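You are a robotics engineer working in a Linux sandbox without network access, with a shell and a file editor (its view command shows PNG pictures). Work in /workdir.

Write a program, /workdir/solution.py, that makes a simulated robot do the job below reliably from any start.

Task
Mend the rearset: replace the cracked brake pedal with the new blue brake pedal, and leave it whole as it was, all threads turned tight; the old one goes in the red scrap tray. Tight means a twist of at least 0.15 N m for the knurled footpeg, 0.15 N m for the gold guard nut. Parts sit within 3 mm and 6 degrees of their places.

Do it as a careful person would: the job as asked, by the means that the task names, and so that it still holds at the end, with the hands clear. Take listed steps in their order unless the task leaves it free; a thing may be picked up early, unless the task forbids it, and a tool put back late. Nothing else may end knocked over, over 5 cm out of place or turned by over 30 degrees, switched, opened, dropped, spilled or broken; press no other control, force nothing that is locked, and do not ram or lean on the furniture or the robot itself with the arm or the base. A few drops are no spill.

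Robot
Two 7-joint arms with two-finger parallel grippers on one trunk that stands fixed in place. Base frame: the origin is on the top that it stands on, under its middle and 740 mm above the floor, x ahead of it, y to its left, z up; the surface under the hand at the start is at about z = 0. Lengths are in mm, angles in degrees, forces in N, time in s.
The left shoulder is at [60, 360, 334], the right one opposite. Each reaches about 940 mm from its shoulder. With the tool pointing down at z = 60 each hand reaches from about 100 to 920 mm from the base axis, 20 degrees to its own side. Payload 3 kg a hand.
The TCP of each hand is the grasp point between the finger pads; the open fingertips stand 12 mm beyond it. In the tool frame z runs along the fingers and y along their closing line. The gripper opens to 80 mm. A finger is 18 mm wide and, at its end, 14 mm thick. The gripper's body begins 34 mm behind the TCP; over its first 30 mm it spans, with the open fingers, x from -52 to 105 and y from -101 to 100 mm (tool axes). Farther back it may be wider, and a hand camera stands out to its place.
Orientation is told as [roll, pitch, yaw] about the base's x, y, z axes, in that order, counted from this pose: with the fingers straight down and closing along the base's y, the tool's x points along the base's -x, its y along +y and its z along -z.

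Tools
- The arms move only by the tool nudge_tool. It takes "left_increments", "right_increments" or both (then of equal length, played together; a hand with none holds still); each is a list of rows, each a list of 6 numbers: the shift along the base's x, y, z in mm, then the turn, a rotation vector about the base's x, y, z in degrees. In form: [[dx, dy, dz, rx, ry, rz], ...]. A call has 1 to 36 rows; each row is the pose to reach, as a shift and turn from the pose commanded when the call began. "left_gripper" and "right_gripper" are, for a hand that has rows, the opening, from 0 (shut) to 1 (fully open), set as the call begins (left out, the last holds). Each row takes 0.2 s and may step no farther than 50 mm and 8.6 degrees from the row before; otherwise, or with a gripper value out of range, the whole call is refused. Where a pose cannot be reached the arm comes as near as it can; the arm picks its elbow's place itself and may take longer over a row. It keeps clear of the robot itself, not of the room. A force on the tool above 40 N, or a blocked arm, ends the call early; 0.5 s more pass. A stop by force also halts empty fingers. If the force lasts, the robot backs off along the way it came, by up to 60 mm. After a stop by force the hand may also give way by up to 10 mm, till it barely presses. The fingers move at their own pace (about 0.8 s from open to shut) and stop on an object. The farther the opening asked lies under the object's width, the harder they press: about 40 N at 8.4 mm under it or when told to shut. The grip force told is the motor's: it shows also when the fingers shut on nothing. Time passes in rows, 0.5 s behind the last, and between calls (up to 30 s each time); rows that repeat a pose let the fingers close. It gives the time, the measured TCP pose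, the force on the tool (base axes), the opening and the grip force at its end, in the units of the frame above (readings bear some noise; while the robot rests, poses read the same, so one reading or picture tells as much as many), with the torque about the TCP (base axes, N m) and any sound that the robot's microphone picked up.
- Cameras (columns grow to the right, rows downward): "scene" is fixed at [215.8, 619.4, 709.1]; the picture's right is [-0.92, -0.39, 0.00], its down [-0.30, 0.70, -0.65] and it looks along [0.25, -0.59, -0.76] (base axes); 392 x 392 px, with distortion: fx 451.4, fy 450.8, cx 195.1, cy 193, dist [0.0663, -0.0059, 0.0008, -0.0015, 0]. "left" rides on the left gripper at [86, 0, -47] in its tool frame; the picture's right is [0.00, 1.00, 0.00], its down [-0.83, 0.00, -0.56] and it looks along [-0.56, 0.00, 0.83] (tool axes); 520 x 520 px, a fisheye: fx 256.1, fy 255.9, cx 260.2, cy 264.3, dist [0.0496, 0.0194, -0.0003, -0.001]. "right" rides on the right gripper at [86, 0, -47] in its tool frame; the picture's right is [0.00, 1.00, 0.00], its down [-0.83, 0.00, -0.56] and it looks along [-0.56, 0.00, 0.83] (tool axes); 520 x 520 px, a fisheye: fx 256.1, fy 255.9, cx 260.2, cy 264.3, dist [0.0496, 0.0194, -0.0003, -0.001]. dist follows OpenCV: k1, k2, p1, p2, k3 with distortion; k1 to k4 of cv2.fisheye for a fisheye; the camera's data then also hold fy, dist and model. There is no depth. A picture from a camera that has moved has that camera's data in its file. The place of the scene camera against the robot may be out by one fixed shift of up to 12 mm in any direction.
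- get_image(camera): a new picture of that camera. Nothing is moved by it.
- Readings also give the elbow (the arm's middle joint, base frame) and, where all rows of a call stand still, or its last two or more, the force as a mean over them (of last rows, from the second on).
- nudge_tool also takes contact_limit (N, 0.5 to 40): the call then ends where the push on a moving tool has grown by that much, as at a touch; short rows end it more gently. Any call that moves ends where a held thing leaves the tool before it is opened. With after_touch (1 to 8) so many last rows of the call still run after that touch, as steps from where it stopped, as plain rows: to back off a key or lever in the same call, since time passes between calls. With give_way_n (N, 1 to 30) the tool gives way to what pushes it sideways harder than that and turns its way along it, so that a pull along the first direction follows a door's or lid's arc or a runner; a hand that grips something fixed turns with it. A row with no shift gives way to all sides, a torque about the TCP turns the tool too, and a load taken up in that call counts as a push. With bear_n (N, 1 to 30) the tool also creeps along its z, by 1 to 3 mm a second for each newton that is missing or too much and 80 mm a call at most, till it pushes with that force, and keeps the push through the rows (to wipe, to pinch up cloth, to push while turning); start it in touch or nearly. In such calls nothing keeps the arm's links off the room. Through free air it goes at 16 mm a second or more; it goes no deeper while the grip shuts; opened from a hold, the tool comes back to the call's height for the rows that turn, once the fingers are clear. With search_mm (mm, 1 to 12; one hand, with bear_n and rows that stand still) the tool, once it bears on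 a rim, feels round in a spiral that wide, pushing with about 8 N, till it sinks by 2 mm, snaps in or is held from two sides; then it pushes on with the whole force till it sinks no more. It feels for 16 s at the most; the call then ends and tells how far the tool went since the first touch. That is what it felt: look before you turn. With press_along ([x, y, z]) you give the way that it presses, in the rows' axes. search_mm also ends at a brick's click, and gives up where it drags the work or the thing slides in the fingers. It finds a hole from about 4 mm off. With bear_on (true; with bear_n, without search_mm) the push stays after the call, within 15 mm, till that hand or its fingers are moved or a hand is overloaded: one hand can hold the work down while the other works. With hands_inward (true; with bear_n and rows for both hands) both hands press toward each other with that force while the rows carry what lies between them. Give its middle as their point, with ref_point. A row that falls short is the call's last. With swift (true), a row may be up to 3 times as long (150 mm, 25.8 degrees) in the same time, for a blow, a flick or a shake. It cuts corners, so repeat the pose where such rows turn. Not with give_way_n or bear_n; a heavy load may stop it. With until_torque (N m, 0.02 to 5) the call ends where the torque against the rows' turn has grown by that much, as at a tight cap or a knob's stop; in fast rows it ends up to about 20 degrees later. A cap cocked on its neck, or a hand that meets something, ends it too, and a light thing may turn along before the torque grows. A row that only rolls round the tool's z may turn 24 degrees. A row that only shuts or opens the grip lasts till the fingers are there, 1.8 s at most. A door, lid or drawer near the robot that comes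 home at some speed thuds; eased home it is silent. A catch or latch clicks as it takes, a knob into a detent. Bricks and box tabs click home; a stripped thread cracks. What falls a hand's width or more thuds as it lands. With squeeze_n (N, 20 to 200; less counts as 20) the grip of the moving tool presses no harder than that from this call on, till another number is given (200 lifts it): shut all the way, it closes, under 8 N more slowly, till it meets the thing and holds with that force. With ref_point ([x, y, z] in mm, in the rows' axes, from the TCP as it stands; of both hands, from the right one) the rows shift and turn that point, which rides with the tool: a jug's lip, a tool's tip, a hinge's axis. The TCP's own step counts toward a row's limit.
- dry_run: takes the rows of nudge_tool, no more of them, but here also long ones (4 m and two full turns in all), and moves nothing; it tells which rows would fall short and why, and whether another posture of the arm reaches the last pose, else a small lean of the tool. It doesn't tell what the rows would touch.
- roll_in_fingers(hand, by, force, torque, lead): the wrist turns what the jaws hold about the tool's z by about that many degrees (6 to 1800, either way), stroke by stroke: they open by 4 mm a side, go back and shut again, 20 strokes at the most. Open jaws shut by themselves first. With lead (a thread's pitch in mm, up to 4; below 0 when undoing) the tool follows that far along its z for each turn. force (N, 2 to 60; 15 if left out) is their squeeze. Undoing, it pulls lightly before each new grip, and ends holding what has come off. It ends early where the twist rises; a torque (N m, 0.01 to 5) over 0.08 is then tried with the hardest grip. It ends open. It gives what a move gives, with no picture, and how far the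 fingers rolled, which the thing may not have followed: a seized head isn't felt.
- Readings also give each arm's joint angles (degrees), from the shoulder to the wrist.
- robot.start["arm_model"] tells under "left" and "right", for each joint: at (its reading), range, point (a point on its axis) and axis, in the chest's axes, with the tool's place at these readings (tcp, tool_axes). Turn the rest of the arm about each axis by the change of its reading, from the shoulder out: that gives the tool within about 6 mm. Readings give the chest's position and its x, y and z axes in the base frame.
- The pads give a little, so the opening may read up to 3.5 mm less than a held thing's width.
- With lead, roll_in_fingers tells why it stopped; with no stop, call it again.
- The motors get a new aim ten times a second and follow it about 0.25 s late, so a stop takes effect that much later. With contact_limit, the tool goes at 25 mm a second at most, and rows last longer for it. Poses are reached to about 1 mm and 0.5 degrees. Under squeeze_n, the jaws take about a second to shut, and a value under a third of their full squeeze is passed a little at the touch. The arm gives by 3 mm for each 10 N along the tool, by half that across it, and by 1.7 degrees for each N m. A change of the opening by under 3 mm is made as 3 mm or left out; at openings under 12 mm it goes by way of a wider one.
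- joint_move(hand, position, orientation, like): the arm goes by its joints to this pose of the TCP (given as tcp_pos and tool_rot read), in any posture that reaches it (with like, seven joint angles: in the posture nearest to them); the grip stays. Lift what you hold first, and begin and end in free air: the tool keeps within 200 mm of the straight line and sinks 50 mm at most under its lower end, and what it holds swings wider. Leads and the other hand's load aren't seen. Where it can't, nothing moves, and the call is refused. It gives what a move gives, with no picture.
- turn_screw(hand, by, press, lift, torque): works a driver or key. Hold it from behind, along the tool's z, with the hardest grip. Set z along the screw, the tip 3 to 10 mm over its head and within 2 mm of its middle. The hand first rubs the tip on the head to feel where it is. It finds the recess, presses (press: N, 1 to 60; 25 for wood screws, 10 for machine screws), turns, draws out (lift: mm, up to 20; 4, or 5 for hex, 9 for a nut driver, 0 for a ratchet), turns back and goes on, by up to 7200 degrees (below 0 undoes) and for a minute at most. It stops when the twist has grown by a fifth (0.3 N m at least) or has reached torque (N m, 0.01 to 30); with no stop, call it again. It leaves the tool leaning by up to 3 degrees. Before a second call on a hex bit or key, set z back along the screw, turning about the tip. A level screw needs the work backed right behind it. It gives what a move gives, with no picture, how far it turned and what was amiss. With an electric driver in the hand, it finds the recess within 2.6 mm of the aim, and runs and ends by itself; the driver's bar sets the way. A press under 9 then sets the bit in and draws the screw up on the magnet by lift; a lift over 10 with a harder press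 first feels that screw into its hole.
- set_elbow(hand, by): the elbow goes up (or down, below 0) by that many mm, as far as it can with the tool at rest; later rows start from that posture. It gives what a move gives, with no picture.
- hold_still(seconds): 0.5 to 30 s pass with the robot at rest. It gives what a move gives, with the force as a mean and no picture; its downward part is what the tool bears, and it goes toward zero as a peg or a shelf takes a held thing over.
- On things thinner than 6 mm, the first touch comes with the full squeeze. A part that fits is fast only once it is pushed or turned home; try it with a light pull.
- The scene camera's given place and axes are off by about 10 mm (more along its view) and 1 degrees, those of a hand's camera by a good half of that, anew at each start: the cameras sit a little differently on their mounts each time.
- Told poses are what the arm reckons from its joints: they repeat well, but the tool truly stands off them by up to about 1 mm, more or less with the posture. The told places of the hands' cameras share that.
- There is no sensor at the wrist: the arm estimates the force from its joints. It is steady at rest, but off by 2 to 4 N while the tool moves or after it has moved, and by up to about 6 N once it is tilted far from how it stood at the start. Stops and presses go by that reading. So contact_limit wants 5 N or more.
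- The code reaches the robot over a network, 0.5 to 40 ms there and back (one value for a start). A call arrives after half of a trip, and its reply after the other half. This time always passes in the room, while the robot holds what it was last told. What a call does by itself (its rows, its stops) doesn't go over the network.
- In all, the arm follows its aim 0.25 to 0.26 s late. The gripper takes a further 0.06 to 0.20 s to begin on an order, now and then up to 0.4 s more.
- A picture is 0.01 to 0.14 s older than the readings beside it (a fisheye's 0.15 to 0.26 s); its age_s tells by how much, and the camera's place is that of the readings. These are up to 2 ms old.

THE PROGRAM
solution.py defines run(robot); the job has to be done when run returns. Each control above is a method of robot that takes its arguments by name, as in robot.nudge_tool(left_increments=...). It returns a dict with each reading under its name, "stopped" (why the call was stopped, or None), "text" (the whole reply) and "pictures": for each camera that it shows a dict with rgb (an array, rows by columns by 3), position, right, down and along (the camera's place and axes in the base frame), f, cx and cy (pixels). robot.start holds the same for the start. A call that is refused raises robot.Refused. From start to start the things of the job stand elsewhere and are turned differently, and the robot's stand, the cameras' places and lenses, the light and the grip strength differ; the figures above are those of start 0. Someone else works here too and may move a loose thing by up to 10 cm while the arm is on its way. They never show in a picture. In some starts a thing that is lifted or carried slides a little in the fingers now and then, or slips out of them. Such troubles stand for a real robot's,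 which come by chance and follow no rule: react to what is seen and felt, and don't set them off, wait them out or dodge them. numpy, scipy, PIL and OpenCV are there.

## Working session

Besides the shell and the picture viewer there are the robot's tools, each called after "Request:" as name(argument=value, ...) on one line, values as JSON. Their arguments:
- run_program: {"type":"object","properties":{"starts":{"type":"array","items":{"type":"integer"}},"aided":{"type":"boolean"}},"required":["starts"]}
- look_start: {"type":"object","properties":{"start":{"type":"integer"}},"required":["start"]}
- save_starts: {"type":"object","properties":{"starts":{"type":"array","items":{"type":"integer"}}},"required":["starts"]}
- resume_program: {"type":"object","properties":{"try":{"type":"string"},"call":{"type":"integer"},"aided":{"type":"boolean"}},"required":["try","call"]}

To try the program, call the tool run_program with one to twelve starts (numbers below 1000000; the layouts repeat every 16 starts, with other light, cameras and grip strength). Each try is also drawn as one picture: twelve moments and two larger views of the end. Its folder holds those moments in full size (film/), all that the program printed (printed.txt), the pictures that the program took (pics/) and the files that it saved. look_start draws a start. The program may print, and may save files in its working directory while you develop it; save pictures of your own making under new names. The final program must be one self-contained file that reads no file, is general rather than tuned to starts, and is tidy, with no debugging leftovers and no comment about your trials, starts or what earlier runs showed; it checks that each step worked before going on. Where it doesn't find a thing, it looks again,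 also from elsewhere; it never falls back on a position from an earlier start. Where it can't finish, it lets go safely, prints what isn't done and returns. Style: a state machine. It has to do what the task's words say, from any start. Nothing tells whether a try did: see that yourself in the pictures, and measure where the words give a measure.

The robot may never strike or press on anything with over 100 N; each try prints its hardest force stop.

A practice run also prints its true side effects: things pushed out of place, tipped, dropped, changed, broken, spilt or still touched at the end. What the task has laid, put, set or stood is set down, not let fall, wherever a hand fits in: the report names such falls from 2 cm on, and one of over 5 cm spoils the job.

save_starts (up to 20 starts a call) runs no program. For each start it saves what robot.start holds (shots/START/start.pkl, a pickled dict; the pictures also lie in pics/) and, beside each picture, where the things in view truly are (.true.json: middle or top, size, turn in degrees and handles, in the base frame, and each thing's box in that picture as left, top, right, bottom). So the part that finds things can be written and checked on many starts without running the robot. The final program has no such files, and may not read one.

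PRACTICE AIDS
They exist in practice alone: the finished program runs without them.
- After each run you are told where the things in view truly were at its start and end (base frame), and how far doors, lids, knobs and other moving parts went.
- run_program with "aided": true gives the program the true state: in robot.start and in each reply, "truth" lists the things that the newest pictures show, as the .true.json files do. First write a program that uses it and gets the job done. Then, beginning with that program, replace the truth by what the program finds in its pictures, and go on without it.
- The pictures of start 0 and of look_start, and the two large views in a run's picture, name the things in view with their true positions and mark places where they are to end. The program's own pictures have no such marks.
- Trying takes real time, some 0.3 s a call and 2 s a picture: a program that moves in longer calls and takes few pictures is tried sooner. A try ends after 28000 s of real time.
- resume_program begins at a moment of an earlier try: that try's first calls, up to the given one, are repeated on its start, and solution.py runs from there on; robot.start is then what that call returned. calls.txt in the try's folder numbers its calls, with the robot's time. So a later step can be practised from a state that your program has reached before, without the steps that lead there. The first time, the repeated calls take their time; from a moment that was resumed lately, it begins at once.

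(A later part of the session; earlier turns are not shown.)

```bash
cd /workdir && wc -l src/*.py && cat src/f_job.py
```

```text
  165 src/a_geometry.py
  166 src/b_things.py
  218 src/c_vision.py
  169 src/d_arm.py
   52 src/e_bench.py
  534 src/f_job.py
 1304 total
# ---------------------------------------------------------------------------- the job

class State(enum.Enum):
    SURVEY = enum.auto()
    PLAN = enum.auto()
    SIGHT = enum.auto()
    GRASP = enum.auto()
    UNSCREW = enum.auto()
    LIFT = enum.auto()
    CARRY = enum.auto()
    LAY = enum.auto()
    MOUNT = enum.auto()
    TIGHTEN = enum.auto()
    RELEASE = enum.auto()
    VERIFY = enum.auto()
    INSPECT = enum.auto()
    SEARCH = enum.auto()
    RECOVER = enum.auto()
    GIVE_UP = enum.auto()
    DONE = enum.auto()


class Job:
    """The state machine. Each state is a method of the same name that returns the next state.

    An errand is a part and the place that it has to get to. PLAN starts each one; SEARCH and
    RECOVER lead back to PLAN after a mishap.
    """
    ATTEMPTS = 60
    TORQUE = 0.3

    def __init__(self, robot):
        self.mishaps = Trouble, robot.Refused
        self.arms = [Arm(robot, "right"), Arm(robot, "left")]
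        self.footpeg = Footpeg("footpeg", Pose.at(z=47))
        self.nuts = [Nut(f"guard nut {i + 1}", Pose.at(x, y, 59)) for i, (x, y) in enumerate(STUDS)]
        self.old, self.new = Pedal("cracked pedal", "rust"), Pedal("blue pedal", "blue")
        kept = [self.footpeg, *self.nuts, Guard("heel guard", Pose.at(-64, 3, 54))]
        self.parts = kept + [self.old, self.new]
        self.errands = ([(part, "table") for part in kept] + [(self.old, "tray"), (self.new, "jig")]
                        + [(part, "jig") for part in reversed(kept)])
        self.jig = self.tray = self.bench = None
        self.arm = self.part = self.grip = self.goal = self.bound_for = self.target = None
        self.aside, self.attempts, self.failures = False, 0, []

    def run(self):
        state = State.SURVEY
        while state is not State.DONE:
            if state in (State.PLAN, State.RECOVER):
                self.attempts += 1
                state = state if self.attempts <= self.ATTEMPTS else State.GIVE_UP
            try:
                state = getattr(self, state.name.lower())()
            except self.mishaps as trouble:
                print(f"{state.name.lower()}: {trouble}")
                state = State.RECOVER

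    # ------------------------------------------------------------------------ getting about

    def lying_parts(self, without=None):
        return [part for part in self.parts if part is not without and part.place not in ("hand", "lost")]

    def bodies(self, without=None):
        return ([(ROBOT_BODY, Pose.at()), (JIG_BODY, self.jig), (TRAY_BODY, self.tray)]
                + [(part.body, part.pose) for part in self.lying_parts(without)])

    def take_arm(self, arm):
        for other in self.arms:
            if other is not arm:
                other.rest()
        self.arm = arm

    def hand_points(self, pose):
        """The underside of the working hand and of its load on the way to pose, in the hand frame."""
        points = [palm_points(max(pose, self.arm.pose, key=lambda hand: hand.tilt)), finger_points(self.arm.opening)]
        if self.part and self.part.place == "hand":
            points.append(self.grip.hand.inverse()(self.part.corners))
        return np.vstack(points)

    def travel(self, pose):
        """Up to the least height that clears all on the way, across, and down to pose."""
        self.bench.set(self.bodies())
        arm, points, self.target = self.arm, self.hand_points(pose), pose
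        start, end = arm.here, arm.aim(pose)
        hub = arm.aim(arm.within_reach(Pose.at(*self.jig([0, 20, 0]), yaw=start[5])))
        options = []
        for way in ([end], [np.r_[start[:3], end[3:]], end], [np.r_[end[:3], start[3:]], end],
                    [hub, np.r_[hub[:3], end[3:]], end]):
            floor = max(aim[2] + self.bench.rise_needed(Pose.at(*aim)(points)) for aim in [start, *arm.through(way, 15)])
            height = max(floor + 10 + 10 * min(4, len(self.failures)), start[2], end[2])
            if height <= arm.HIGH + 5 and all(abs(aim[5] - arm.mid_yaw(aim)) <= arm.TWIST + 5 for aim in way[:-1]):
                stations = [np.r_[aim[:2], height, aim[3:]] for aim in [start, *way]] + [end]
                options.append((height + 10 * len(way), stations))
        if not options:
            raise Trouble("there is no clear way")
        for aim in min(options, key=first)[1]:
            if np.linalg.norm(aim - arm.here) > 2:
                arm.go(aim)

    def withdraw(self):
        """Lets go, and lifts the open fingers clear."""
        arm = self.arm
        if arm.opening < self.grip.width + 8:
            arm.jaws(self.grip.width + JAW_ROOM)
        arm.go(arm.at_height(arm.here[2] + 45), step=15)

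    def holding(self):
        return abs(self.arm.opening - self.grip.width) < 3.5

    def check_hold(self):
        if not self.holding():
            raise Trouble(f"the {self.part.name} has left the fingers")

    def stroke_start(self, rise, way):
        """The hand's pose for the next stroke, when the part stands this far up its thread."""
        part = self.part
        height = part.grips[0].hand.p[2] + np.clip(rise, part.hover, part.thread)
        return self.arm.stroke_start(self.seat(part, self.arm)([0, 0, height]), way)

    def turn(self, way, rise, **options):
        """Works the thread stroke by stroke until something stops it. Returns why, and the turns made."""
        arm, part, turns = self.arm, self.part, 0
        for _ in range(math.ceil((part.thread / part.pitch + 4) * 360 / arm.STROKE)):
            stop, turned = arm.roll(way, part.pitch, **options)
            turns += turned
            if "nothing" in stop:
                part.place = "lost"
            if stop:
                return stop, turns
            arm.wind_back(self.stroke_start(rise - way * turns * part.pitch, way))
        return "it turns on and on", turns

    # ------------------------------------------------------------------------ planning

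    @staticmethod
    def seat(part, arm):
        return arm.jig * part.seat

    def ease(self, part, place, arm, grip, hand):
        """The cost of holding part at place with the hand at this pose; infinite where that can't be."""
        cost = 150 * sum(other is arm and np.linalg.norm(pose.p[:2] - hand.p[:2]) < 50
                         and abs(wrap(pose.yaw - hand.yaw)) < 30 for other, pose in self.failures)
        if part.pitch and place == "jig":
            hand = arm.twisted(hand.p, 0)
            cost += 4 * max(0, 420 - arm.polar(hand.p)[0])
        cost += arm.strain(hand)
        if cost == math.inf:
            return cost
        palm = self.bench.squeeze(hand(palm_points(hand)))
        if place in ("jig", "tray"):
            return cost if palm < math.inf else palm
        return cost + palm + min(300, self.bench.squeeze(hand(grip.fingers)))

    def spots(self, part, stance, near):
        """Costs and poses on bare table for part, cheapest first: near, but out of the way of what is to come."""
        x, y = np.meshgrid(self.bench.XS[::4], self.bench.YS[::4])
        places = np.c_[x.ravel(), y.ravel()]
        places = places[(self.bench.room[self.bench.cells(places)] > 30) & (places[:, 0] > 110)]
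        cost = np.linalg.norm(places - near[:2], axis=1)
        busy = [(np.zeros(3), 190), (self.jig.p, part.gap)]
        busy += [(self.tray([0, y, 0]), part.gap) for y in (-40, 40)]
        busy += [(other.pose(grip.hand.p), max(part.gap, other.gap)) for other in self.lying_parts(part)
                 if other.place == "table" for grip in [other.grips[0], *other.spare_grips[:1]]]
        for point, gap in busy:
            cost += 4 * np.maximum(0, gap - np.linalg.norm(places - point[:2], axis=1))
        stances = headings(stance, 15)
        for i in np.argsort(cost)[:400]:
            for pose in (turned.shifted(*places[i]) for turned in stances):
                if self.bench.room[self.bench.cells(pose(part.corners))].min() > 22:
                    yield cost[i], pose

    def goals(self, part, place, arm, grip, hand):
        if place == "table":
            return self.spots(part, grip.stance, hand.p)
        if place == "tray":
            return [(abs(x), self.tray * Pose.at(x, 0, TRAY_FLOOR, yaw=yaw) * Pose.at(-38.5, 4))
                    for x in (0, -15, 15) for yaw in (90, -90)]
        seat = self.seat(part, arm)
        return [(0, Pose.at(*seat.p, yaw=arm.stroke_start(seat.p, 1).yaw - grip.hand.yaw) if part.pitch else seat)]

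    def goal_for(self, part, place, arm, grip, hand, onward=None):
        """The cost and the pose at place to which this hold best brings part; with onward, one that leads on there."""
        best = math.inf, None
        for cost, goal in self.goals(part, place, arm, grip, hand):
            if cost >= best[0]:
                break
            end = goal * grip.hand
            cost += self.ease(part, place, arm, grip, end) + 0.15 * abs(arm.twist(end) - arm.twist(hand))
            if cost < best[0] and (not onward or self.hold_for(part, goal, "table", onward, limit=160)):
                best = cost, goal
        return best

    def hold_for(self, part, pose, origin, place, limit, stopover=False):
        """The arm and grip that best bring part from pose to place, or to a stopover on its way; None if none can."""
        grips, spare_grips = part.grips_at(pose)
        holds = []
        for arm, grip in itertools.product(self.arms, [*grips, *spare_grips] if stopover else grips):
            hand = pose * grip.hand
            change = 0.1 * abs(wrap(hand.yaw - arm.here[5])) if arm is self.arm else 60
            holds.append((self.ease(part, origin, arm, grip, hand) + change, arm, grip, hand))
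        place, onward = ("table", place) if stopover else (place, None)
        least, best = math.inf, None
        for cost, arm, grip, hand in sorted(holds, key=first):
            if cost >= min(limit, least) or (best and place == "table"):
                break
            cost += self.goal_for(part, place, arm, grip, hand, onward)[0]
            if cost < least:
                least, best = cost, (arm, grip)
        return best

    # ------------------------------------------------------------------------ finding

    def look_from(self, pose):
        """A picture from pose, or from as near to it as the hand safely gets."""
        pose = self.arm.within_reach(pose)
        self.bench.set(self.bodies())
        self.travel(pose.shifted(z=max(0, self.bench.rise_needed(pose(self.hand_points(pose))) + 10)))
        return self.arm.look()

    def look_down_on(self, point):
        return self.look_from(Pose.at(*point[:2], 270, yaw=self.arm.here[5]) * Pose.at(40))

    def overviews(self, arms):
        """Pictures of the whole table from high up, taken as they are asked for; each attempt has its own viewpoints."""
        off = 20 * (self.attempts % 3)
        for arm, (x, y, z, yaw) in itertools.product(arms, ((300, 0, 330, 0), (310, -260, 310, -45), (330, 50, 310, -180))):
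            self.take_arm(arm)
            aim = arm.aim(arm.within_reach(Pose.at(x + off, (y + off) * arm.side, z, yaw=yaw * arm.side)))
            arm.go(arm.at_height(max(z, arm.here[2])))
            arm.go(np.r_[aim[:2], arm.here[2], aim[3:]])
            arm.go(aim)
            yield arm.look()

    def single_out(self, part, view):
        """The view without the other parts, some of which have the same colour."""
        for other in self.lying_parts(without=part):
            view.ignore(other.shape, other.pose)
        return view

    @staticmethod
    def find_anywhere(name, shape, views):
        for view in views:
            pose = find(view, shape, headings(), (290, 0), 420, cell=3.5)
            if pose:
                return pose
        raise Trouble(f"the {name} is not to be seen")

    def find_tray(self):
        arm = self.arm
        self.tray = self.find_anywhere("tray", TRAY, itertools.chain([self.look_down_on(self.tray.p)], self.overviews([arm])))

    def in_tray(self, part, pose):
        corners = self.tray.inverse()(pose(part.corners))
        return (np.abs(corners[:, :2]) < [72, 112]).all() and corners[:, 2].min() < TRAY_FLOOR + 6

    def locate(self, part, hand):
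        """The pose of part, which should stand on the table under hand, from close by; None if it isn't there."""
        view = self.look_from(Pose.at(*hand.p[:2], part.height + 55, yaw=hand.yaw) * Pose.at(45))
        stances = [Pose.at(yaw=part.pose.yaw)] if part.pitch else headings()
        return find(self.single_out(part, view), part.shape, stances, part.pose.p, 35, part.cell)

    def clues(self, part):
        """Poses that part may have: where it was last, then what looks most like it in one wide view after another."""
        def untried(points):
            apart = np.linalg.norm(points[..., None, :] - np.array([pose.p[:2] for pose in tried]), axis=-1)
            return (apart.min(-1) > 40) & (self.bench.clutter[self.bench.cells(points)] < 30)

        tried = [part.pose]
        yield part.pose
        arms = sorted(self.arms, key=lambda arm: arm is not self.arm)
        for view in itertools.chain([self.look_down_on(part.pose.p)], self.overviews(arms)):
            self.single_out(part, view)
            score, pose = max((match([view], shape, stances, (290, 0), 420, 2.5, untried)
                               for shape, stances in part.rests), key=first)
            if score > 0.3:
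                tried.append(pose)
                yield pose

    def examine(self, part, clue):
        """Looks at a clue from two sides. Returns the pose of part, or None."""
        point = clue(part.corners.mean(0))
        above = Pose.at(*point)
        self.take_arm(min(self.arms, key=lambda arm: np.linalg.norm(arm.within_reach(above).p - point)
                          + 40 * (arm is not self.arm)))
        self.bench.set(self.bodies())
        point[2] = self.bench.padded[-1][self.bench.cells(point)] + part.height + 65
        views = [self.single_out(part, self.look_from(self.arm.twisted(point, twist) * Pose.at(30)))
                 for twist in sorted((-55, 55), key=lambda twist: abs(twist - self.arm.twist(self.arm.pose)))]
        return recognise(views, part, clue.p, self.bench)

    def place_of(self, part, pose):
        off = self.seat(part, self.arm).inverse() * pose
        if (np.linalg.norm(off.p[:2]) < 3 and abs(off.p[2]) < part.thread + 4 and off.tilt < 8
                and (part.pitch or abs(off.yaw) < 6)):
            return "jig"
        if part is self.old and self.in_tray(part, pose):
            return "tray"
        return "table" if pose.tilt < 4 and abs(pose.p[2]) < 2 else "astray"

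    # ------------------------------------------------------------------------ states

    def survey(self):
        """Calibrates each hand's camera on the jig, finds the things and maps the table."""
        for arm in self.arms:
            arm.go(arm.at_height(arm.HIGH))
        views = []
        for arm in self.arms:
            arm.mount = Pose.at()
            own = list(self.overviews([arm]))
            _, rough = max((match([view], [PLATE] + FITTED_NUTS, headings(step=5), (260, 0), 260, cell=4)
                            for view in own), key=first)
            arm.mount, self.jig, _ = calibrate(own, arm.mount, rough)
            for part in self.parts:
                part.pose = self.jig * part.seat
            self.tray = self.find_anywhere("tray", TRAY, own + views)
            self.new.pose, self.new.place = self.find_anywhere("blue pedal", self.new.shape, own + views), "table"
            self.bench = Bench(own + views, self.bodies())
            for twist, ahead in ((-135, 20), (-45, 45), (45, 0), (135, 30))[::arm.side]:
                own.append(self.look_from(arm.twisted(self.jig([-15, 22, 160]), twist) * Pose.at(ahead)))
            arm.mount, arm.jig, agreement = calibrate(own, arm.mount, self.jig)
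            if agreement < 0.5:
                raise Trouble(f"the {arm.name} camera's pictures don't fit the jig")
            views += own
        self.jig = self.arm.jig
        self.bench = Bench(views, self.bodies())
        return State.PLAN

    def plan(self):
        """Picks the next errand, and the arm and grip for it: a roomy hold if there is one, by a stopover if need be."""
        while self.errands and self.errands[0][0].place == self.errands[0][1]:
            self.errands.pop(0)
        if not self.errands:
            return State.INSPECT
        part, place = self.errands[0]
        if part.place == "lost":
            self.part = part
            return State.SEARCH
        self.bench.set(self.bodies(without=part))
        for limit, self.aside in itertools.product((300, math.inf), (False, True)):
            hold = self.hold_for(part, part.pose, part.place, place, limit, self.aside)
            if hold:
                self.part, (arm, self.grip) = part, hold
                self.take_arm(arm)
                arm.untangle()
                return State.SIGHT
        raise Trouble(f"no hand can bring the {part.name} to the {place}")

    def sight(self):
        """Looks at the loose things of the errand just before they are needed, as they may have been moved."""
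        part, place = self.errands[0]
        if place == "tray":
            self.find_tray()
        if part.place != "table":
            return State.GRASP
        pose = self.locate(part, part.pose * self.grip.hand)
        if not pose:
            return State.SEARCH
        change, part.pose = part.pose.inverse() * pose, pose
        return State.PLAN if np.linalg.norm(change.p) > 8 or abs(change.yaw) > 8 else State.GRASP

    def grasp(self):
        arm, part, grip = self.arm, self.part, self.grip
        threaded = part.pitch and part.place == "jig"
        if part.place == "jig":
            part.pose = self.seat(part, arm)
        hand = self.stroke_start(0, -1) if threaded else part.pose * grip.hand
        arm.jaws(grip.width + (12 if threaded else JAW_ROOM))
        self.travel(hand.shifted(z=40))
        if arm.lower(hand, 8, 0, limit=9) and arm.here[2] > hand.p[2] + 4:
            raise Trouble(f"the fingers met something above the {part.name}")
        met = part.pose.inverse() * arm.pose
        arm.jaws(0)
        if not self.holding():
            part.place = "lost"
            raise Trouble(f"the jaws shut to {arm.opening} mm on the {part.name}")
        if part.pose.tilt < 30:
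            self.grip = Grip(part.settled(grip.hand, met), grip.width)
        return State.UNSCREW if threaded else State.LIFT

    def unscrew(self):
        arm, part = self.arm, self.part
        stop, _ = self.turn(-1, 0, force=35)
        if "come off" not in stop:
            raise Trouble(f"the {part.name} doesn't come off: {stop}")
        arm.jaws(0)
        self.grip = Grip(Pose.at(z=arm.here[2] - arm.PULL - part.thread - part.seat.p[2]), self.grip.width)
        return State.LIFT

    def lift(self):
        arm, part, start = self.arm, self.part, self.arm.here
        clear = arm.at_height(max(start[2] + 12, self.grip.hand.p[2] + 75 if part.place == "jig" else 0))
        origin, part.place = part.place, "hand"
        stuck = all(arm.feel(clear, 4, limit=15) for _ in range(2))
        self.check_hold()
        if stuck:
            arm.feel(start, 2, limit=35)
            part.place = origin
            raise Trouble(f"the {part.name} is stuck")
        return State.CARRY

    def carry(self):
        """Brings the part over its place, or over a spot on the table where it is to be set aside."""
        arm, part, place = self.arm, self.part, self.errands[0][1]
        self.bench.set(self.bodies())
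        for self.bound_for, onward in [(place, None), ("table", place), ("table", None)][self.aside:]:
            _, self.goal = self.goal_for(part, self.bound_for, arm, self.grip, arm.pose, onward)
            if self.goal:
                break
        else:
            raise Trouble(f"there is no place for the {part.name}")
        above = part.entry + 22 - self.goal.p[2] if self.bound_for == "jig" else 32
        self.travel((self.goal * self.grip.hand).shifted(z=above))
        self.check_hold()
        return State.MOUNT if self.bound_for == "jig" else State.LAY

    def lay(self):
        """Sets the part down by touch; one that hangs askew in the fingers is pressed flat."""
        arm, part, hand = self.arm, self.part, self.goal * self.grip.hand
        touched = arm.lower(hand, 6, 10)
        if arm.here[2] > hand.p[2] + 3:
            arm.feel(arm.aim(hand), 1.0, limit=10)
        self.check_hold()
        if not touched or (arm.here[2] > hand.p[2] + 12 and not self.aside):
            raise Trouble(f"the {part.name} doesn't come down on the {self.bound_for}")
        return State.RELEASE

    def mount(self):
        """Lowers the part over its studs until it bears on its seat or on its thread."""
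        arm, part = self.arm, self.part
        depth = part.entry - self.goal.p[2] - part.thread
        for x, y, yaw in part.probes:
            hand = self.goal * Pose.at(x, y, part.thread, yaw=yaw) * self.grip.hand
            touched = arm.lower(hand, depth + 4, 4)
            if part.pitch and self.holding() and arm.here[2] > hand.p[2] + 2.5:
                arm.feel_for_hole()
            self.check_hold()
            if touched and arm.here[2] < hand.p[2] + 2.5:
                return State.TIGHTEN if part.pitch else State.RELEASE
            arm.feel(arm.at_height(hand.p[2] + depth + 22), 4, limit=25)
        raise Trouble(f"the {part.name} doesn't go over its stud")

    def tighten(self):
        """Turns the part home. Until that has gone well, it counts as due to be taken off again."""
        part = self.part
        part.place, part.pose = "jig", self.seat(part, self.arm)
        self.errands.insert(0, (part, "table"))
        stop, turns = self.turn(1, part.thread, force=15, torque=self.TORQUE)
        if "torque asked" not in stop or turns < part.thread / part.pitch - 1.5:
            raise Trouble(f"the {part.name} is not tight after {turns:.1f} turns: {stop}")
        self.errands.pop(0)
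        return State.RELEASE

    def release(self):
        part = self.part
        part.place = self.bound_for
        part.pose = self.seat(part, self.arm) if part.place == "jig" else self.goal
        self.withdraw()
        return State.PLAN if part.place == "jig" else State.VERIFY

    def verify(self):
        """Checks that the part has come to lie where it should."""
        part = self.part
        if part.place == "tray":
            self.find_tray()
            return State.PLAN if self.in_tray(part, part.pose) else State.SEARCH
        pose = part.pose.tilt < 1 and self.locate(part, Pose.at(*part.pose.p, yaw=self.arm.here[5]))
        if not pose:
            return State.SEARCH
        part.pose = pose
        return State.PLAN

    def inspect(self):
        """A last look at the rearset; then the hands go clear."""
        arm = self.arm
        view = self.look_from(arm.twisted(self.jig([0, 10, 190]), 0) * Pose.at(20))
        for part in [self.new, self.footpeg, *self.nuts]:
            seat = self.seat(part, arm)
            pose, agreement = fit([view], part.shape, seat, LEVEL[:2], reaches=(4, 2, 2))
            if agreement < 0.15 or np.linalg.norm(pose.p - seat.p) > 3:
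                print(f"The {part.name} is not to be seen in its place.")
        arm.rest()
        return State.DONE

    def search(self):
        """Finds a part that isn't where it was. One that doesn't stand properly is first put on the table."""
        part = self.part
        part.place = "lost"
        for clue in self.clues(part):
            pose = self.examine(part, clue)
            if pose:
                part.place = self.place_of(part, pose)
                part.pose = Pose.at(*pose.p[:2], yaw=pose.yaw) if part.place == "table" else pose
                if part.place == "astray" or (part.place == "jig" and part.pitch):
                    self.errands.insert(0, (part, "table"))
                return State.PLAN
        raise Trouble(f"the {part.name} is not to be seen")

    def recover(self):
        """Sets aside what is still held, so as to take it anew; else gets the hand clear."""
        arm, part = self.arm, self.part
        if not part:
            return State.SURVEY
        if part.place == "hand":
            arm.jaws(0)
        if part.place == "hand" and not self.holding():
            below = arm.pose * self.grip.hand.inverse()
            part.place, part.pose = "lost", Pose.at(*below.p[:2], yaw=below.yaw)
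        else:
            self.failures.append((arm, self.target))
        if part.place == "hand":
            self.aside = True
            return State.CARRY
        self.withdraw()
        return State.SEARCH if part.place == "astray" else State.PLAN

    def give_up(self):
        """Sets down what is held, gets the hands clear and tells what is left to do."""
        if self.part and self.part.place == "hand" and self.holding():
            self.aside = True
            with contextlib.suppress(*self.mishaps):
                self.carry()
            with contextlib.suppress(*self.mishaps):
                self.arm.feel(self.arm.at_height(0), 1.5)
                self.withdraw()
        for arm in self.arms:
            with contextlib.suppress(*self.mishaps):
                arm.jaws(45)
                arm.rest()
        print("Not done:", ", ".join(f"{part.name} to the {place}" for part, place in self.errands) or "the last look")
        return State.DONE


def run(robot):
    Job(robot).run()
```

```bash
cd /workdir && cat src/d_arm.py && cat src/a_geometry.py
```

```text
# ---------------------------------------------------------------------------- moving

class Arm:
    """One arm with its gripper and camera.

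    here and all aims are (x, y, z, roll, pitch, yaw), with a yaw that runs on past half a
    turn as the wrist does. Twist is the yaw counted from the middle of the wrist's range.
    """
    NEAR, FAR, KEEP_OFF, HIGH = 328.0, 770.0, 215.0, 430.0
    TWIST, STROKE = 145.0, 220.0
    PULL = 4.8  # by how much the hand draws a part up once it has come off its thread

    def __init__(self, robot, name):
        self.robot, self.name, self.side = robot, name, 1 if name == "left" else -1
        self.shoulder, self.other_shoulder = np.array([[60.0, 360.0 * self.side], [60.0, -360.0 * self.side]])
        self.mount, self.jig, self.resting = Pose.at(), None, False
        self.here = self.opening = self.joints = None
        self.read(robot.start)

    def read(self, reply):
        position, angles = reply[f"{self.name}_tcp_pos"], reply[f"{self.name}_tool_rot"]
        self.joints, self.opening = reply[f"{self.name}_joint angles"], reply[f"{self.name}_opening"]
        rough = self.polar(position)[1] + self.side * self.joints[6]
        self.here = np.r_[position, angles[:2], rough + wrap(angles[2] - rough)]
        return reply

    @property
    def pose(self):
        return Pose.at(*self.here)

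    def polar(self, point):
        x, y = point[0] - self.shoulder[0], point[1] - self.shoulder[1]
        return math.hypot(x, y), math.degrees(math.atan2(y, x))

    def mid_yaw(self, point):
        return self.polar(point)[1] - 45 * self.side

    def twist(self, pose):
        return wrap(pose.yaw - self.mid_yaw(pose.p))

    def twisted(self, point, twist):
        """The pose of an upright hand at point."""
        return Pose.at(*point, yaw=self.mid_yaw(point) + twist)

    def aim(self, pose):
        return np.r_[pose.p, pose.angles[:2], self.mid_yaw(pose.p) + self.twist(pose)]

    def strain(self, pose):
        """How hard pose is to reach: 0 with ease, infinite where it can't be."""
        wrist = pose([0, 0, 200])
        radius, twist = self.polar(wrist)[0], abs(self.twist(pose))
        apart = min(np.linalg.norm(point[:2] - self.other_shoulder) for point in (pose.p, wrist))
        if not self.NEAR <= radius <= self.FAR or twist > self.TWIST or apart < self.KEEP_OFF:
            return math.inf
        pointing_back = max(0, radius - self.polar(pose.p)[0])
        return 4 * max(0, 360 - radius, radius - 720, 250 - apart) + max(0, twist - 100) + pointing_back

    def ceiling(self, point):
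        """How high the hand gets above point before the arm is stretched or meets the other shoulder."""
        stretched = 89 + math.sqrt(max(0, 805 ** 2 - self.polar(point)[0] ** 2))
        return min(self.HIGH, max(250, stretched), 175 + 3 * max(0, np.linalg.norm(point[:2] - self.other_shoulder) - 235))

    def within_reach(self, pose):
        """The nearest pose that an upright hand can take."""
        place = pose.p[:2]
        for centre, near, far in ((self.other_shoulder, self.KEEP_OFF + 10, 2000), (self.shoulder, self.NEAR + 5, self.FAR)):
            radius = np.linalg.norm(place - centre)
            place = centre + (place - centre) * np.clip(radius, near, far) / radius
        return self.twisted([*place, pose.p[2]], np.clip(self.twist(pose), -self.TWIST, self.TWIST))

    def route(self, start, end, step=40.0, turn=7.5):
        """Aims from start to end, on an arc round the shoulder."""
        a, b = np.r_[self.polar(start), start[2:]], np.r_[self.polar(end), end[2:]]
        length = math.hypot(b[0] - a[0], math.radians(b[1] - a[1]) * max(a[0], b[0]), b[2] - a[2])
        count = max(1, math.ceil(length / step), math.ceil(np.linalg.norm(b[3:] - a[3:]) / turn))
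        aims = np.linspace(a, b, count + 1)[1:]
        bearing = np.radians(aims[:, 1])
        aims[:, :2] = self.shoulder + aims[:, :1] * np.c_[np.cos(bearing), np.sin(bearing)]
        return aims

    def through(self, stations, step):
        return np.vstack([self.route(a, b, step) for a, b in zip([self.here, *stations], stations)])

    def rows(self, aims):
        """Rows count from the measured pose, so each call also takes out the error left by the last."""
        origin, poses = self.pose, [Pose.at(*aim) for aim in aims]
        return {f"{self.name}_increments": [
            np.r_[pose.p - origin.p, Rotation.from_matrix(pose.R @ origin.R.T).as_rotvec(degrees=True)].tolist()
            for pose in poses]}

    def play(self, aims, **options):
        self.resting = False
        return self.read(self.robot.nudge_tool(**self.rows(aims), **options))["stopped"]

    def play_freely(self, aims):
        stop = self.play([*aims, aims[-1]])
        if stop:
            raise Trouble(f"the {self.name} arm was stopped: {stop}")
        if np.linalg.norm(self.here - aims[-1]) > 15:
            raise Trouble(f"the {self.name} arm can't reach its aim")

    def go(self, aim, step=40.0):
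        """A move through free air."""
        aim = np.r_[aim[:2], min(aim[2], self.ceiling(aim)), aim[3:]]
        for _ in range(3):
            aims = self.route(self.here, aim, step)
            for first in range(0, len(aims), 22):
                self.play_freely(aims[first:first + 22])
            if np.linalg.norm(self.here - aim) < 2.5:
                return
        raise Trouble(f"the {self.name} arm falls short of its aim")

    def at_height(self, z):
        return np.r_[self.here[:2], z, self.here[3:]]

    def feel(self, aim, step, limit=6.0):
        """A slow move that ends at a touch. Tells whether there was one."""
        return bool(self.play(self.route(self.here, aim, max(step, abs(aim[2] - self.here[2]) / 33)),
                              contact_limit=limit))

    def lower(self, pose, near, beyond, limit=6.0):
        """Feels its way down: briskly to near above pose, then slowly to beyond under it."""
        return (self.feel(self.aim(pose.shifted(z=near)), 4.0, limit=9.0)
                or self.feel(self.aim(pose.shifted(z=-beyond)), 1.1, limit))

    def feel_for_hole(self):
        self.play([self.here] * 5, bear_n=8, search_mm=4)

    def jaws(self, opening):
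        if abs(opening - self.opening) > 1.5:
            self.play([self.here], squeeze_n=200, **{f"{self.name}_gripper": min(1.0, opening / 80)})

    def stroke_start(self, point, way):
        """Where a stroke begins that does a thread up (way 1) or undoes it (-1)."""
        return self.twisted(point, way * self.STROKE / 2)

    def wind_back(self, pose):
        aim = self.aim(pose)
        self.play_freely([*self.route(self.here, np.r_[self.here[:5], aim[5]], turn=16), aim])

    def roll(self, way, pitch, **options):
        """Rolls what is between the jaws through one stroke. Returns why it stopped, and the turns made."""
        reply = self.read(self.robot.roll_in_fingers(hand=self.name, by=way * self.STROKE, lead=way * pitch, **options))
        return reply["stopped"] or "", abs(reply.get("fingers rolled", 0)) / 360

    def pause(self, seconds=0.5):
        self.read(self.robot.hold_still(seconds=seconds))

    def look(self):
        self.pause()
        return View(self.robot.get_image(camera=self.name)["pictures"][self.name], self.mount)

    def untangle(self):
        """Brings the arm back to its usual posture, should the upper arm have rolled over."""
        if abs(self.joints[2]) > 95:
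            self.rest()
            bearing = self.polar(self.here)[1]
            like = [-self.side * bearing, -15, 0, 120, 0, 75, self.side * (self.here[5] - bearing)]
            self.read(self.robot.joint_move(hand=self.name, position=self.here[:3].tolist(),
                                            orientation=[0, 0, wrap(self.here[5])], like=like))

    def rest(self):
        """Up, and out to the arm's own side."""
        if not self.resting:
            self.go(self.at_height(self.HIGH))
            self.go(self.aim(Pose.at(430, 620 * self.side, self.HIGH, yaw=35 * self.side)))
            self.resting = True


"""Mend the rearset: swap the cracked brake pedal for the blue one.

The hand cameras are calibrated on the jig. Footpeg, nuts and heel guard are taken off and
parked on free table, the old pedal is laid in the scrap tray, and all is built up again
round the new pedal. The footpeg comes off first and goes on last, as it stands in the way
of a hand that turns the nuts.

Lengths are in mm, angles in degrees. The "hand frame" has its origin at the TCP and is
parallel to the base frame when the tool's roll, pitch and yaw are zero.
"""
import contextlib
import enum
import functools
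import itertools
import math

import cv2
import numpy as np
from scipy.optimize import least_squares
from scipy.spatial.transform import Rotation


class Trouble(Exception):
    """A step did not go as it should."""


# ---------------------------------------------------------------------------- geometry

def first(items):
    return items[0]


def wrap(angle):
    return (angle + 180.0) % 360.0 - 180.0


def ramp(value, zero, one):
    return np.clip((value - zero) / (one - zero), 0, 1)


class Pose:
    """A rigid transform."""

    def __init__(self, p, R):
        self.p, self.R = np.array(p, float), R

    @staticmethod
    def at(x=0.0, y=0.0, z=0.0, roll=0.0, pitch=0.0, yaw=0.0):
        return Pose([x, y, z], Rotation.from_euler("xyz", [roll, pitch, yaw], degrees=True).as_matrix())

    def __call__(self, points):
        return np.asarray(points, float) @ self.R.T + self.p

    def __mul__(self, other):
        return Pose(self(other.p), self.R @ other.R)

    def inverse(self):
        return Pose(-self.p @ self.R, self.R.T)

    def moved(self, step):
        """Shifted by step[:3] and turned about its own origin by the rotation vector step[3:]."""
        return Pose(self.p + step[:3], Rotation.from_rotvec(step[3:], degrees=True).as_matrix() @ self.R)

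    def shifted(self, x=0.0, y=0.0, z=0.0):
        return Pose(self.p + [x, y, z], self.R)

    @property
    def angles(self):
        return Rotation.from_matrix(self.R).as_euler("xyz", degrees=True)

    @property
    def yaw(self):
        return math.degrees(math.atan2(self.R[1, 0], self.R[0, 0]))

    @property
    def tilt(self):
        return math.degrees(math.acos(np.clip(self.R[2, 2], -1, 1)))


def headings(stance=Pose.at(), step=6):
    """The stance turned about the upright, all the way round."""
    return [Pose.at(yaw=yaw) * stance for yaw in range(0, 360, step)]


class Prism:
    """An upright prism; its outline runs anticlockwise round the circles (x, y, radius).

    colour names the class of pixels that it shows as (None: any edge will do). Shiny sides
    mirror what is round them, so only the rim of the face in view is trusted for fine work.
    """

    def __init__(self, circles, z0, z1, colour=None, shiny=False, step=1.5):
        self.z0, self.z1, self.colour, self.shiny, self.step = z0, z1, colour, shiny, step
        circles = np.array(circles, float)
        if len(circles) == 1:
            starts, ends = [0.0], [2 * math.pi]
        else:
            dx, dy, dr = (np.roll(circles, -1, 0) - circles).T
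            ends = np.arctan2(dy, dx) - np.arccos(-dr / np.hypot(dx, dy))
            starts = np.roll(ends, 1)
            ends = starts + (ends - starts) % (2 * math.pi)
        arcs = []
        for (x, y, radius), start, end in zip(circles, starts, ends):
            t = np.linspace(start, end, 64)
            arcs.append(np.c_[x + radius * np.cos(t), y + radius * np.sin(t)])
        line = np.vstack(arcs + [arcs[0][:1]])
        run = np.r_[0, np.cumsum(np.linalg.norm(np.diff(line, axis=0), axis=1))]
        t = np.linspace(0, run[-1], max(24, int(run[-1] / step)), endpoint=False)
        self.ring = np.c_[np.interp(t, run, line[:, 0]), np.interp(t, run, line[:, 1])]
        along = np.roll(self.ring, -1, 0) - np.roll(self.ring, 1, 0)
        self.along = np.c_[along / np.linalg.norm(along, axis=1)[:, None], np.zeros(len(t))]
        self.outward = np.cross(self.along, [0, 0, 1.0])

    def level(self, z):
        return np.c_[self.ring, np.full(len(self.ring), z)]

    def corners(self):
        return np.vstack([self.level(self.z0), self.level(self.z1)])

    def silhouette(self, eye, fine=False):
        """Points of the outline as seen from eye, with their tangents and outward normals."""
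        up = np.array([0, 0, 1.0])
        facing = ((eye - self.level(0)) * self.outward).sum(1) > 0
        top, bottom = facing != (eye[2] > self.z1), facing != (eye[2] < self.z0)
        if fine and self.shiny and not self.z0 < eye[2] < self.z1:
            sight = self.level(self.z1) - eye
            narrow = np.abs((sight * self.outward).sum(1) / sight[:, 2]) * (self.z1 - self.z0) < 0.4
            rim, none = ~facing | narrow, np.zeros_like(facing)
            top, bottom = (rim, none) if eye[2] > self.z1 else (none, rim)
            facing = none
        points = [self.level(self.z1)[top], self.level(self.z0)[bottom]]
        tangents = [self.along[top], self.along[bottom]]
        outward = [self.outward[top] + up, self.outward[bottom] - up]
        heights = np.arange(self.z0 + self.step, self.z1 - self.step / 2, self.step)
        for i in np.flatnonzero(facing != np.roll(facing, 1)):
            points.append(np.r_[self.ring[i], 0] + heights[:, None] * up)
            tangents.append(np.tile(up, (len(heights), 1)))
            outward.append(np.tile(self.outward[i], (len(heights), 1)))
        points, tangents, outward = np.vstack(points), np.vstack(tangents), np.vstack(outward)
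        normals = np.cross(tangents, points - eye)
        normals *= (np.sign((normals * outward).sum(1)) / np.linalg.norm(normals, axis=1))[:, None]
        return points, tangents, normals


def disc(x, y, radius, z0, z1, colour=None, **kind):
    return Prism([(x, y, radius)], z0, z1, colour, **kind)


def slab(x0, x1, y0, y1, z0, z1, colour=None, radius=2.0, **kind):
    corners = [(x1 - radius, y0 + radius), (x1 - radius, y1 - radius),
               (x0 + radius, y1 - radius), (x0 + radius, y0 + radius)]
    return Prism([(x, y, radius) for x, y in corners], z0, z1, colour, **kind)


def block_points(x0, x1, y0, y1, z, step=9.0):
    """A grid of points over a level rectangle."""
    xs = np.linspace(x0, x1, math.ceil(abs(x1 - x0) / step) + 1)
    ys = np.linspace(y0, y1, math.ceil(abs(y1 - y0) / step) + 1)
    return np.array([(x, y, z) for x in xs for y in ys])


def corners_of(prisms):
    return np.vstack([prism.corners()[::3] for prism in prisms])
```

```bash
cd /workdir && cat src/b_things.py && cat src/e_bench.py
```

```text
# ---------------------------------------------------------------------------- the things
# The jig's frame: origin on the table under the pedal's pivot, x along the fitted pedal.

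STUDS = ((-74.0, 46.0), (-24.0, 52.0))
PLATE = slab(-110.2, 110.2, -58.1, 102.1, 2.1, 5.9, "navy", step=4)
PLATE_BOLTS = [disc(x, y, 4.4, 10.9, 11.1, "steel") for x in (-99.3, 99.3) for y in (-47.15, 91.15)]
BRACKET_BOLTS = [disc(6.1, 66.1, 5.6, 34.4, 34.6, "steel"), disc(50.25, 75.1, 5.6, 34.4, 34.6, "steel")]
FITTED_NUTS = [disc(x, y, 11, 63.5, 72.9, "gold", step=2) for x, y in STUDS]
JIG_BODY = [PLATE, *PLATE_BOLTS, slab(-92, 66, -20, 90, 0, 36), slab(-82, -16, -8, 100, 0, 55),
            disc(0, 0, 8, 0, 61), *(disc(x, y, 4, 0, 70) for x, y in STUDS)]
TRAY = [slab(-75, 75, -115, 115, 7, 30, "red", radius=14, step=4)]
TRAY_FLOOR = 4.0
TRAY_BODY = [slab(-75, 75, -115, 115, 0, TRAY_FLOOR), slab(-75, -65, -115, 115, 0, 30), slab(65, 75, -115, 115, 0, 30),
             slab(-75, 75, -115, -105, 0, 30), slab(-75, 75, 105, 115, 0, 30)]
ROBOT_BODY = [disc(0, 0, 62, 0, 900, step=8)] + [
    prism for y in (-360, 360) for prism in (disc(60, y, 78, 0, 420, step=8), slab(-100, 60, y - 100, y + 100, 0, 100))]

PALM = np.vstack([block_points(-32, 32, -104, 104, 34), block_points(-105, 0, -28, 28, 32),
                  block_points(0, 52, -50, 50, 50)])
WRIST = disc(0, 0, 140, 0, 175, step=20).level(175)
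JAW_ROOM = 18.0


def finger_points(opening):
    """Points under the fingers, in the hand frame."""
    return np.vstack([block_points(-9, 9, side * opening / 2, side * (opening / 2 + out), z, step=4)
                      for side in (1, -1) for out, z in ((14, -12), (45, 10))])


def palm_points(hand):
    """Points under the rest of the hand; where it leans, the wrist may come low as well."""
    return np.vstack([PALM, WRIST]) if hand.tilt > 25 else PALM


class Grip:
    """The hand's pose in a part's frame, what the shut jaws read, and the stance that the part is set down in."""

    def __init__(self, hand, width, stance=Pose.at()):
        self.hand, self.width, self.stance = hand, width, stance
        self.fingers = finger_points(width + JAW_ROOM)


def all_round(x, y, z, width):
    return [Grip(Pose.at(x, y, z, yaw=yaw), width) for yaw in range(0, 360, 15)]


class Part:
    """A loose part. Its frame has the origin on its underside, below the place to grip.

    shape: what the cameras look for; rests: shape and stances for each way that it can lie, upright first.
    body: what the hand keeps clear of; gap: the room that it wants round it on the table.
    grips: those that serve on the jig; spare_grips: those that only serve to shift it on the table.
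    stem: the middle and width of a round stretch by which it is raised when it has fallen over.
    tipping: the tilt from which it falls back on its foot.
    cell: the grain at which it is looked for.
    seat: its place in the jig's frame; entry: the height of its underside where it meets its stud.
    hover: by how much the hand stays above the grip on the seated part, to turn clear of its neighbours.
    probes: the offsets (x, y, yaw) at which it is offered to its studs.
    place: "jig", "table", "tray", "hand", "lost", or "astray" where it is found but has to be put straight.
    """
    pitch, thread, hover = 0.0, 0.0, 0.0
    gap, cell, stem, spare_grips = 60.0, 2.5, None, ()
    probes = [(0, 0, 0), (0, 0, 0)]

    def __init__(self, name, seat):
        self.name, self.seat = name, seat
        self.pose, self.place = None, "jig"
        self.corners = corners_of(self.body)
        self.height = self.corners[:, 2].max()

    def lowest(self, pose):
        return pose(self.corners)[:, 2].min()

    def resting(self, pose):
        """The stance that has the attitude of pose."""
        return Pose([0, 0, pose.p[2] - self.lowest(pose)], pose.R)

    def settled(self, planned, met):
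        """The hand's pose once the jaws have shut; their grooves centre what is round."""
        return Pose([*planned.p[:2], met.p[2]], met.R)

    def grips_at(self, pose):
        """The grips that get the part on from pose, and those that only shift it."""
        if pose.tilt < 30:
            return self.grips, self.spare_grips
        if not self.stem:
            return [], []
        middle, width = self.stem
        fingers, raising, shifting = finger_points(width), [], []
        along = math.degrees(math.atan2(pose.R[1, 2], pose.R[0, 2]))
        for yaw, lean in itertools.product(range(0, 360, 180 if pose.tilt < 150 else 30), (0, -15, 30, 45, 50)):
            hand = Pose.at(*pose(middle), pitch=lean, yaw=along + yaw)
            hand = pose.inverse() * hand.shifted(z=max(0, self.lowest(pose) + 1.5 - hand(fingers)[:, 2].min()))
            stance = self.best_stance(hand, fingers)
            if stance.tilt < (self.tipping if pose.tilt < 150 else 112):
                raising.append(Grip(hand, width, stance))
            if lean == 0:
                shifting.append(Grip(hand, width, self.resting(pose)))
        return raising, shifting

    def best_stance(self, held, fingers):
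        """The most upright stance in which a leaning hand, at held in the part's frame, can set the part down."""
        stances = []
        for lean in range(-50, 76, 2):
            hand = Pose.at(pitch=lean)
            pose = hand * held.inverse()
            floor = min(self.lowest(pose), hand(fingers)[:, 2].min())
            if hand(palm_points(hand))[:, 2].min() > floor + 6:
                stances.append(Pose([0, 0, pose.p[2] - floor], pose.R))
        return min(stances, key=lambda stance: stance.tilt)


class Footpeg(Part):
    shape = [disc(0, 0, 12.5, 72.8, 78.6, "black")]
    rests = [(shape, [Pose.at()]),
             ([disc(0, 0, 12.3, 0, 71.5, "grey", step=2)] + shape, headings(Pose.at(z=12.3, pitch=90)))]
    body, gap, cell = [disc(0, 0, 12.5, 0, 80)], 160.0, 2.0
    grips, stem, tipping = all_round(0, 0, 56, 23.0), ((0, 0, 62), 23.0), 2.5
    entry, pitch, thread = 61.0, 1.5, 7.0


class Nut(Part):
    shape = [disc(0, 0, 11, 4.5, 13.9, "gold"), disc(0, 0, 8.25, 0.3, 4.5, "gold")]
    rests = [(shape, [Pose.at()]), (shape, headings(Pose.at(z=10.8, pitch=90), 10)), (shape, [Pose.at(z=14, pitch=180)])]
    body, cell = [disc(0, 0, 11, 4.5, 14.5), disc(0, 0, 8.25, 0, 4.5)], 1.5
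    grips, stem, tipping = all_round(0, 0, 13.5, 20.5), ((0, 0, 9), 20.5), 28.0
    entry, pitch, thread, hover = 70.0, 1.0, 6.2, 3.0


class Guard(Part):
    outline = [(-11.7, 46.4, 16.8), (-11.9, -1.5, 11.7), (12.2, -3.5, 11.7), (40.8, 51.0, 13.1)]
    shape = [Prism(outline, 0, 4.5, "grey", shiny=True),
             disc(-10, 43, 3.4, 4.4, 4.5, step=0.5), disc(40, 49, 3.4, 4.4, 4.5, step=0.5)]
    rests = [(shape, headings())]
    body = [Prism(outline, 0, 5), slab(-16, 16, -6, 6, 5, 19)]
    grips = [Grip(Pose.at(z=19, yaw=yaw), 11.3) for yaw in (0, 180)]
    entry, probes = 70.0, [(0, 0, 0), (0.8, 0, 0), (-0.8, 0, 0), (0, 0.8, 0), (0, -0.8, 0)]

    def settled(self, planned, met):
        """The pads square up its flat fin."""
        return Pose([met.p[0], 0, met.p[2]], planned.R @ Pose.at(0, 0, 0, *met.angles[:2]).R)


def pedal_shape(colour):
    knee, toe = (60.3, -15.9, 7.4), (123.0, -7.7, 8.7)
    return [Prism([(-46, 6, 8.9), (0, 0, 13.1)], 0, 12, colour, shiny=True),
            Prism([(0, 0, 15.0), knee], 0, 12, colour, shiny=True),
            Prism([knee, toe], 0, 12, colour, shiny=True),
            disc(0, 0, 14.8, 0, 14.3, colour, shiny=True),
            disc(*toe[:2], 6.8, 12, 45.4, colour, shiny=True),
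            disc(-46, 6, 3.4, 11.9, 12, step=0.5)]


class Pedal(Part):
    body, gap = pedal_shape(None)[:5], 100.0
    grips = [Grip(Pose.at(z=14, yaw=yaw), 29.3) for yaw in (-8, 172)]
    spare_grips, stem, tipping = all_round(123.0, -7.7, 36, 14.7), ((123.0, -7.7, 37), 14.7), 12.0
    entry, probes = 48.0, [(0, 0, 0), (0, 0, 1.2), (0, 0, -1.2), (0, 0, 0)]

    def __init__(self, name, colour):
        super().__init__(name, Pose.at(z=31))
        self.shape = pedal_shape(colour)
        sides = [Pose.at(), Pose.at(roll=90, pitch=-7.9), Pose.at(roll=-90, pitch=6.5)]
        self.rests = [(self.shape, headings(self.resting(side))) for side in sides]


# ---------------------------------------------------------------------------- planning

class Bench:
    """A map of the heights on the table. Bodies are pairs of prisms and their pose."""
    CELL = 5.0
    XS, YS = np.arange(-100, 900, CELL), np.arange(-850, 850, CELL)
    MARGINS = (5, 15, 25)

    def __init__(self, views, bodies):
        """What is neither green nor a known body is taken to rise steeply from its near edge."""
        bare = self.paint(bodies, 15) > 0
        for view in views:
            bare |= view.from_above("table", self.XS, self.YS, 0) > 0.6
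        unknown = cv2.morphologyEx(np.uint8(~bare), cv2.MORPH_OPEN, np.ones((3, 3), np.uint8))
        inward = cv2.distanceTransform(unknown, cv2.DIST_L2, 5) * self.CELL
        onward = np.zeros(unknown.shape)
        for column in range(unknown.shape[1]):
            onward[:, column] = (onward[:, column - 1] + self.CELL) * unknown[:, column]
        self.clutter = np.minimum(280, 2 * np.where(inward <= 25, inward, np.maximum(inward, onward)))
        self.heights = self.padded = self.room = None

    def cells(self, points):
        index = np.rint((np.asarray(points)[..., :2] - [self.XS[0], self.YS[0]]) / self.CELL).astype(int)
        return np.clip(index[..., 1], 0, len(self.YS) - 1), np.clip(index[..., 0], 0, len(self.XS) - 1)

    def grown(self, heights, margin):
        size = 2 * round(margin / self.CELL) + 1
        return cv2.dilate(heights, cv2.getStructuringElement(cv2.MORPH_ELLIPSE, (size, size)))

    def paint(self, bodies, margin=0):
        heights = np.zeros((len(self.YS), len(self.XS)))
        solids = [pose(prism.corners()) for prisms, pose in bodies for prism in prisms]
        for corners in sorted(solids, key=lambda solid: solid[:, 2].max()):
            rows, columns = self.cells(corners)
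            cv2.fillConvexPoly(heights, cv2.convexHull(np.int32(np.c_[columns, rows])), corners[:, 2].max() + 2)
        return self.grown(heights, margin)

    def set(self, bodies):
        self.heights = np.maximum(self.clutter, self.paint(bodies))
        self.padded = [self.grown(self.heights, margin) for margin in self.MARGINS]
        self.room = cv2.distanceTransform(np.uint8(self.heights == 0), cv2.DIST_L2, 5) * self.CELL

    def rise_needed(self, points, level=0):
        """By how much the points have to go up to be clear of everything."""
        return (self.padded[level][self.cells(points)] - points[:, 2]).max()

    def squeeze(self, points):
        """How tight a place the points are in: 0 with room all round, infinite where they touch."""
        tight = [self.rise_needed(points, level) > 0 for level in range(len(self.MARGINS))]
        return math.inf if tight[0] else 60.0 * sum(tight)
```

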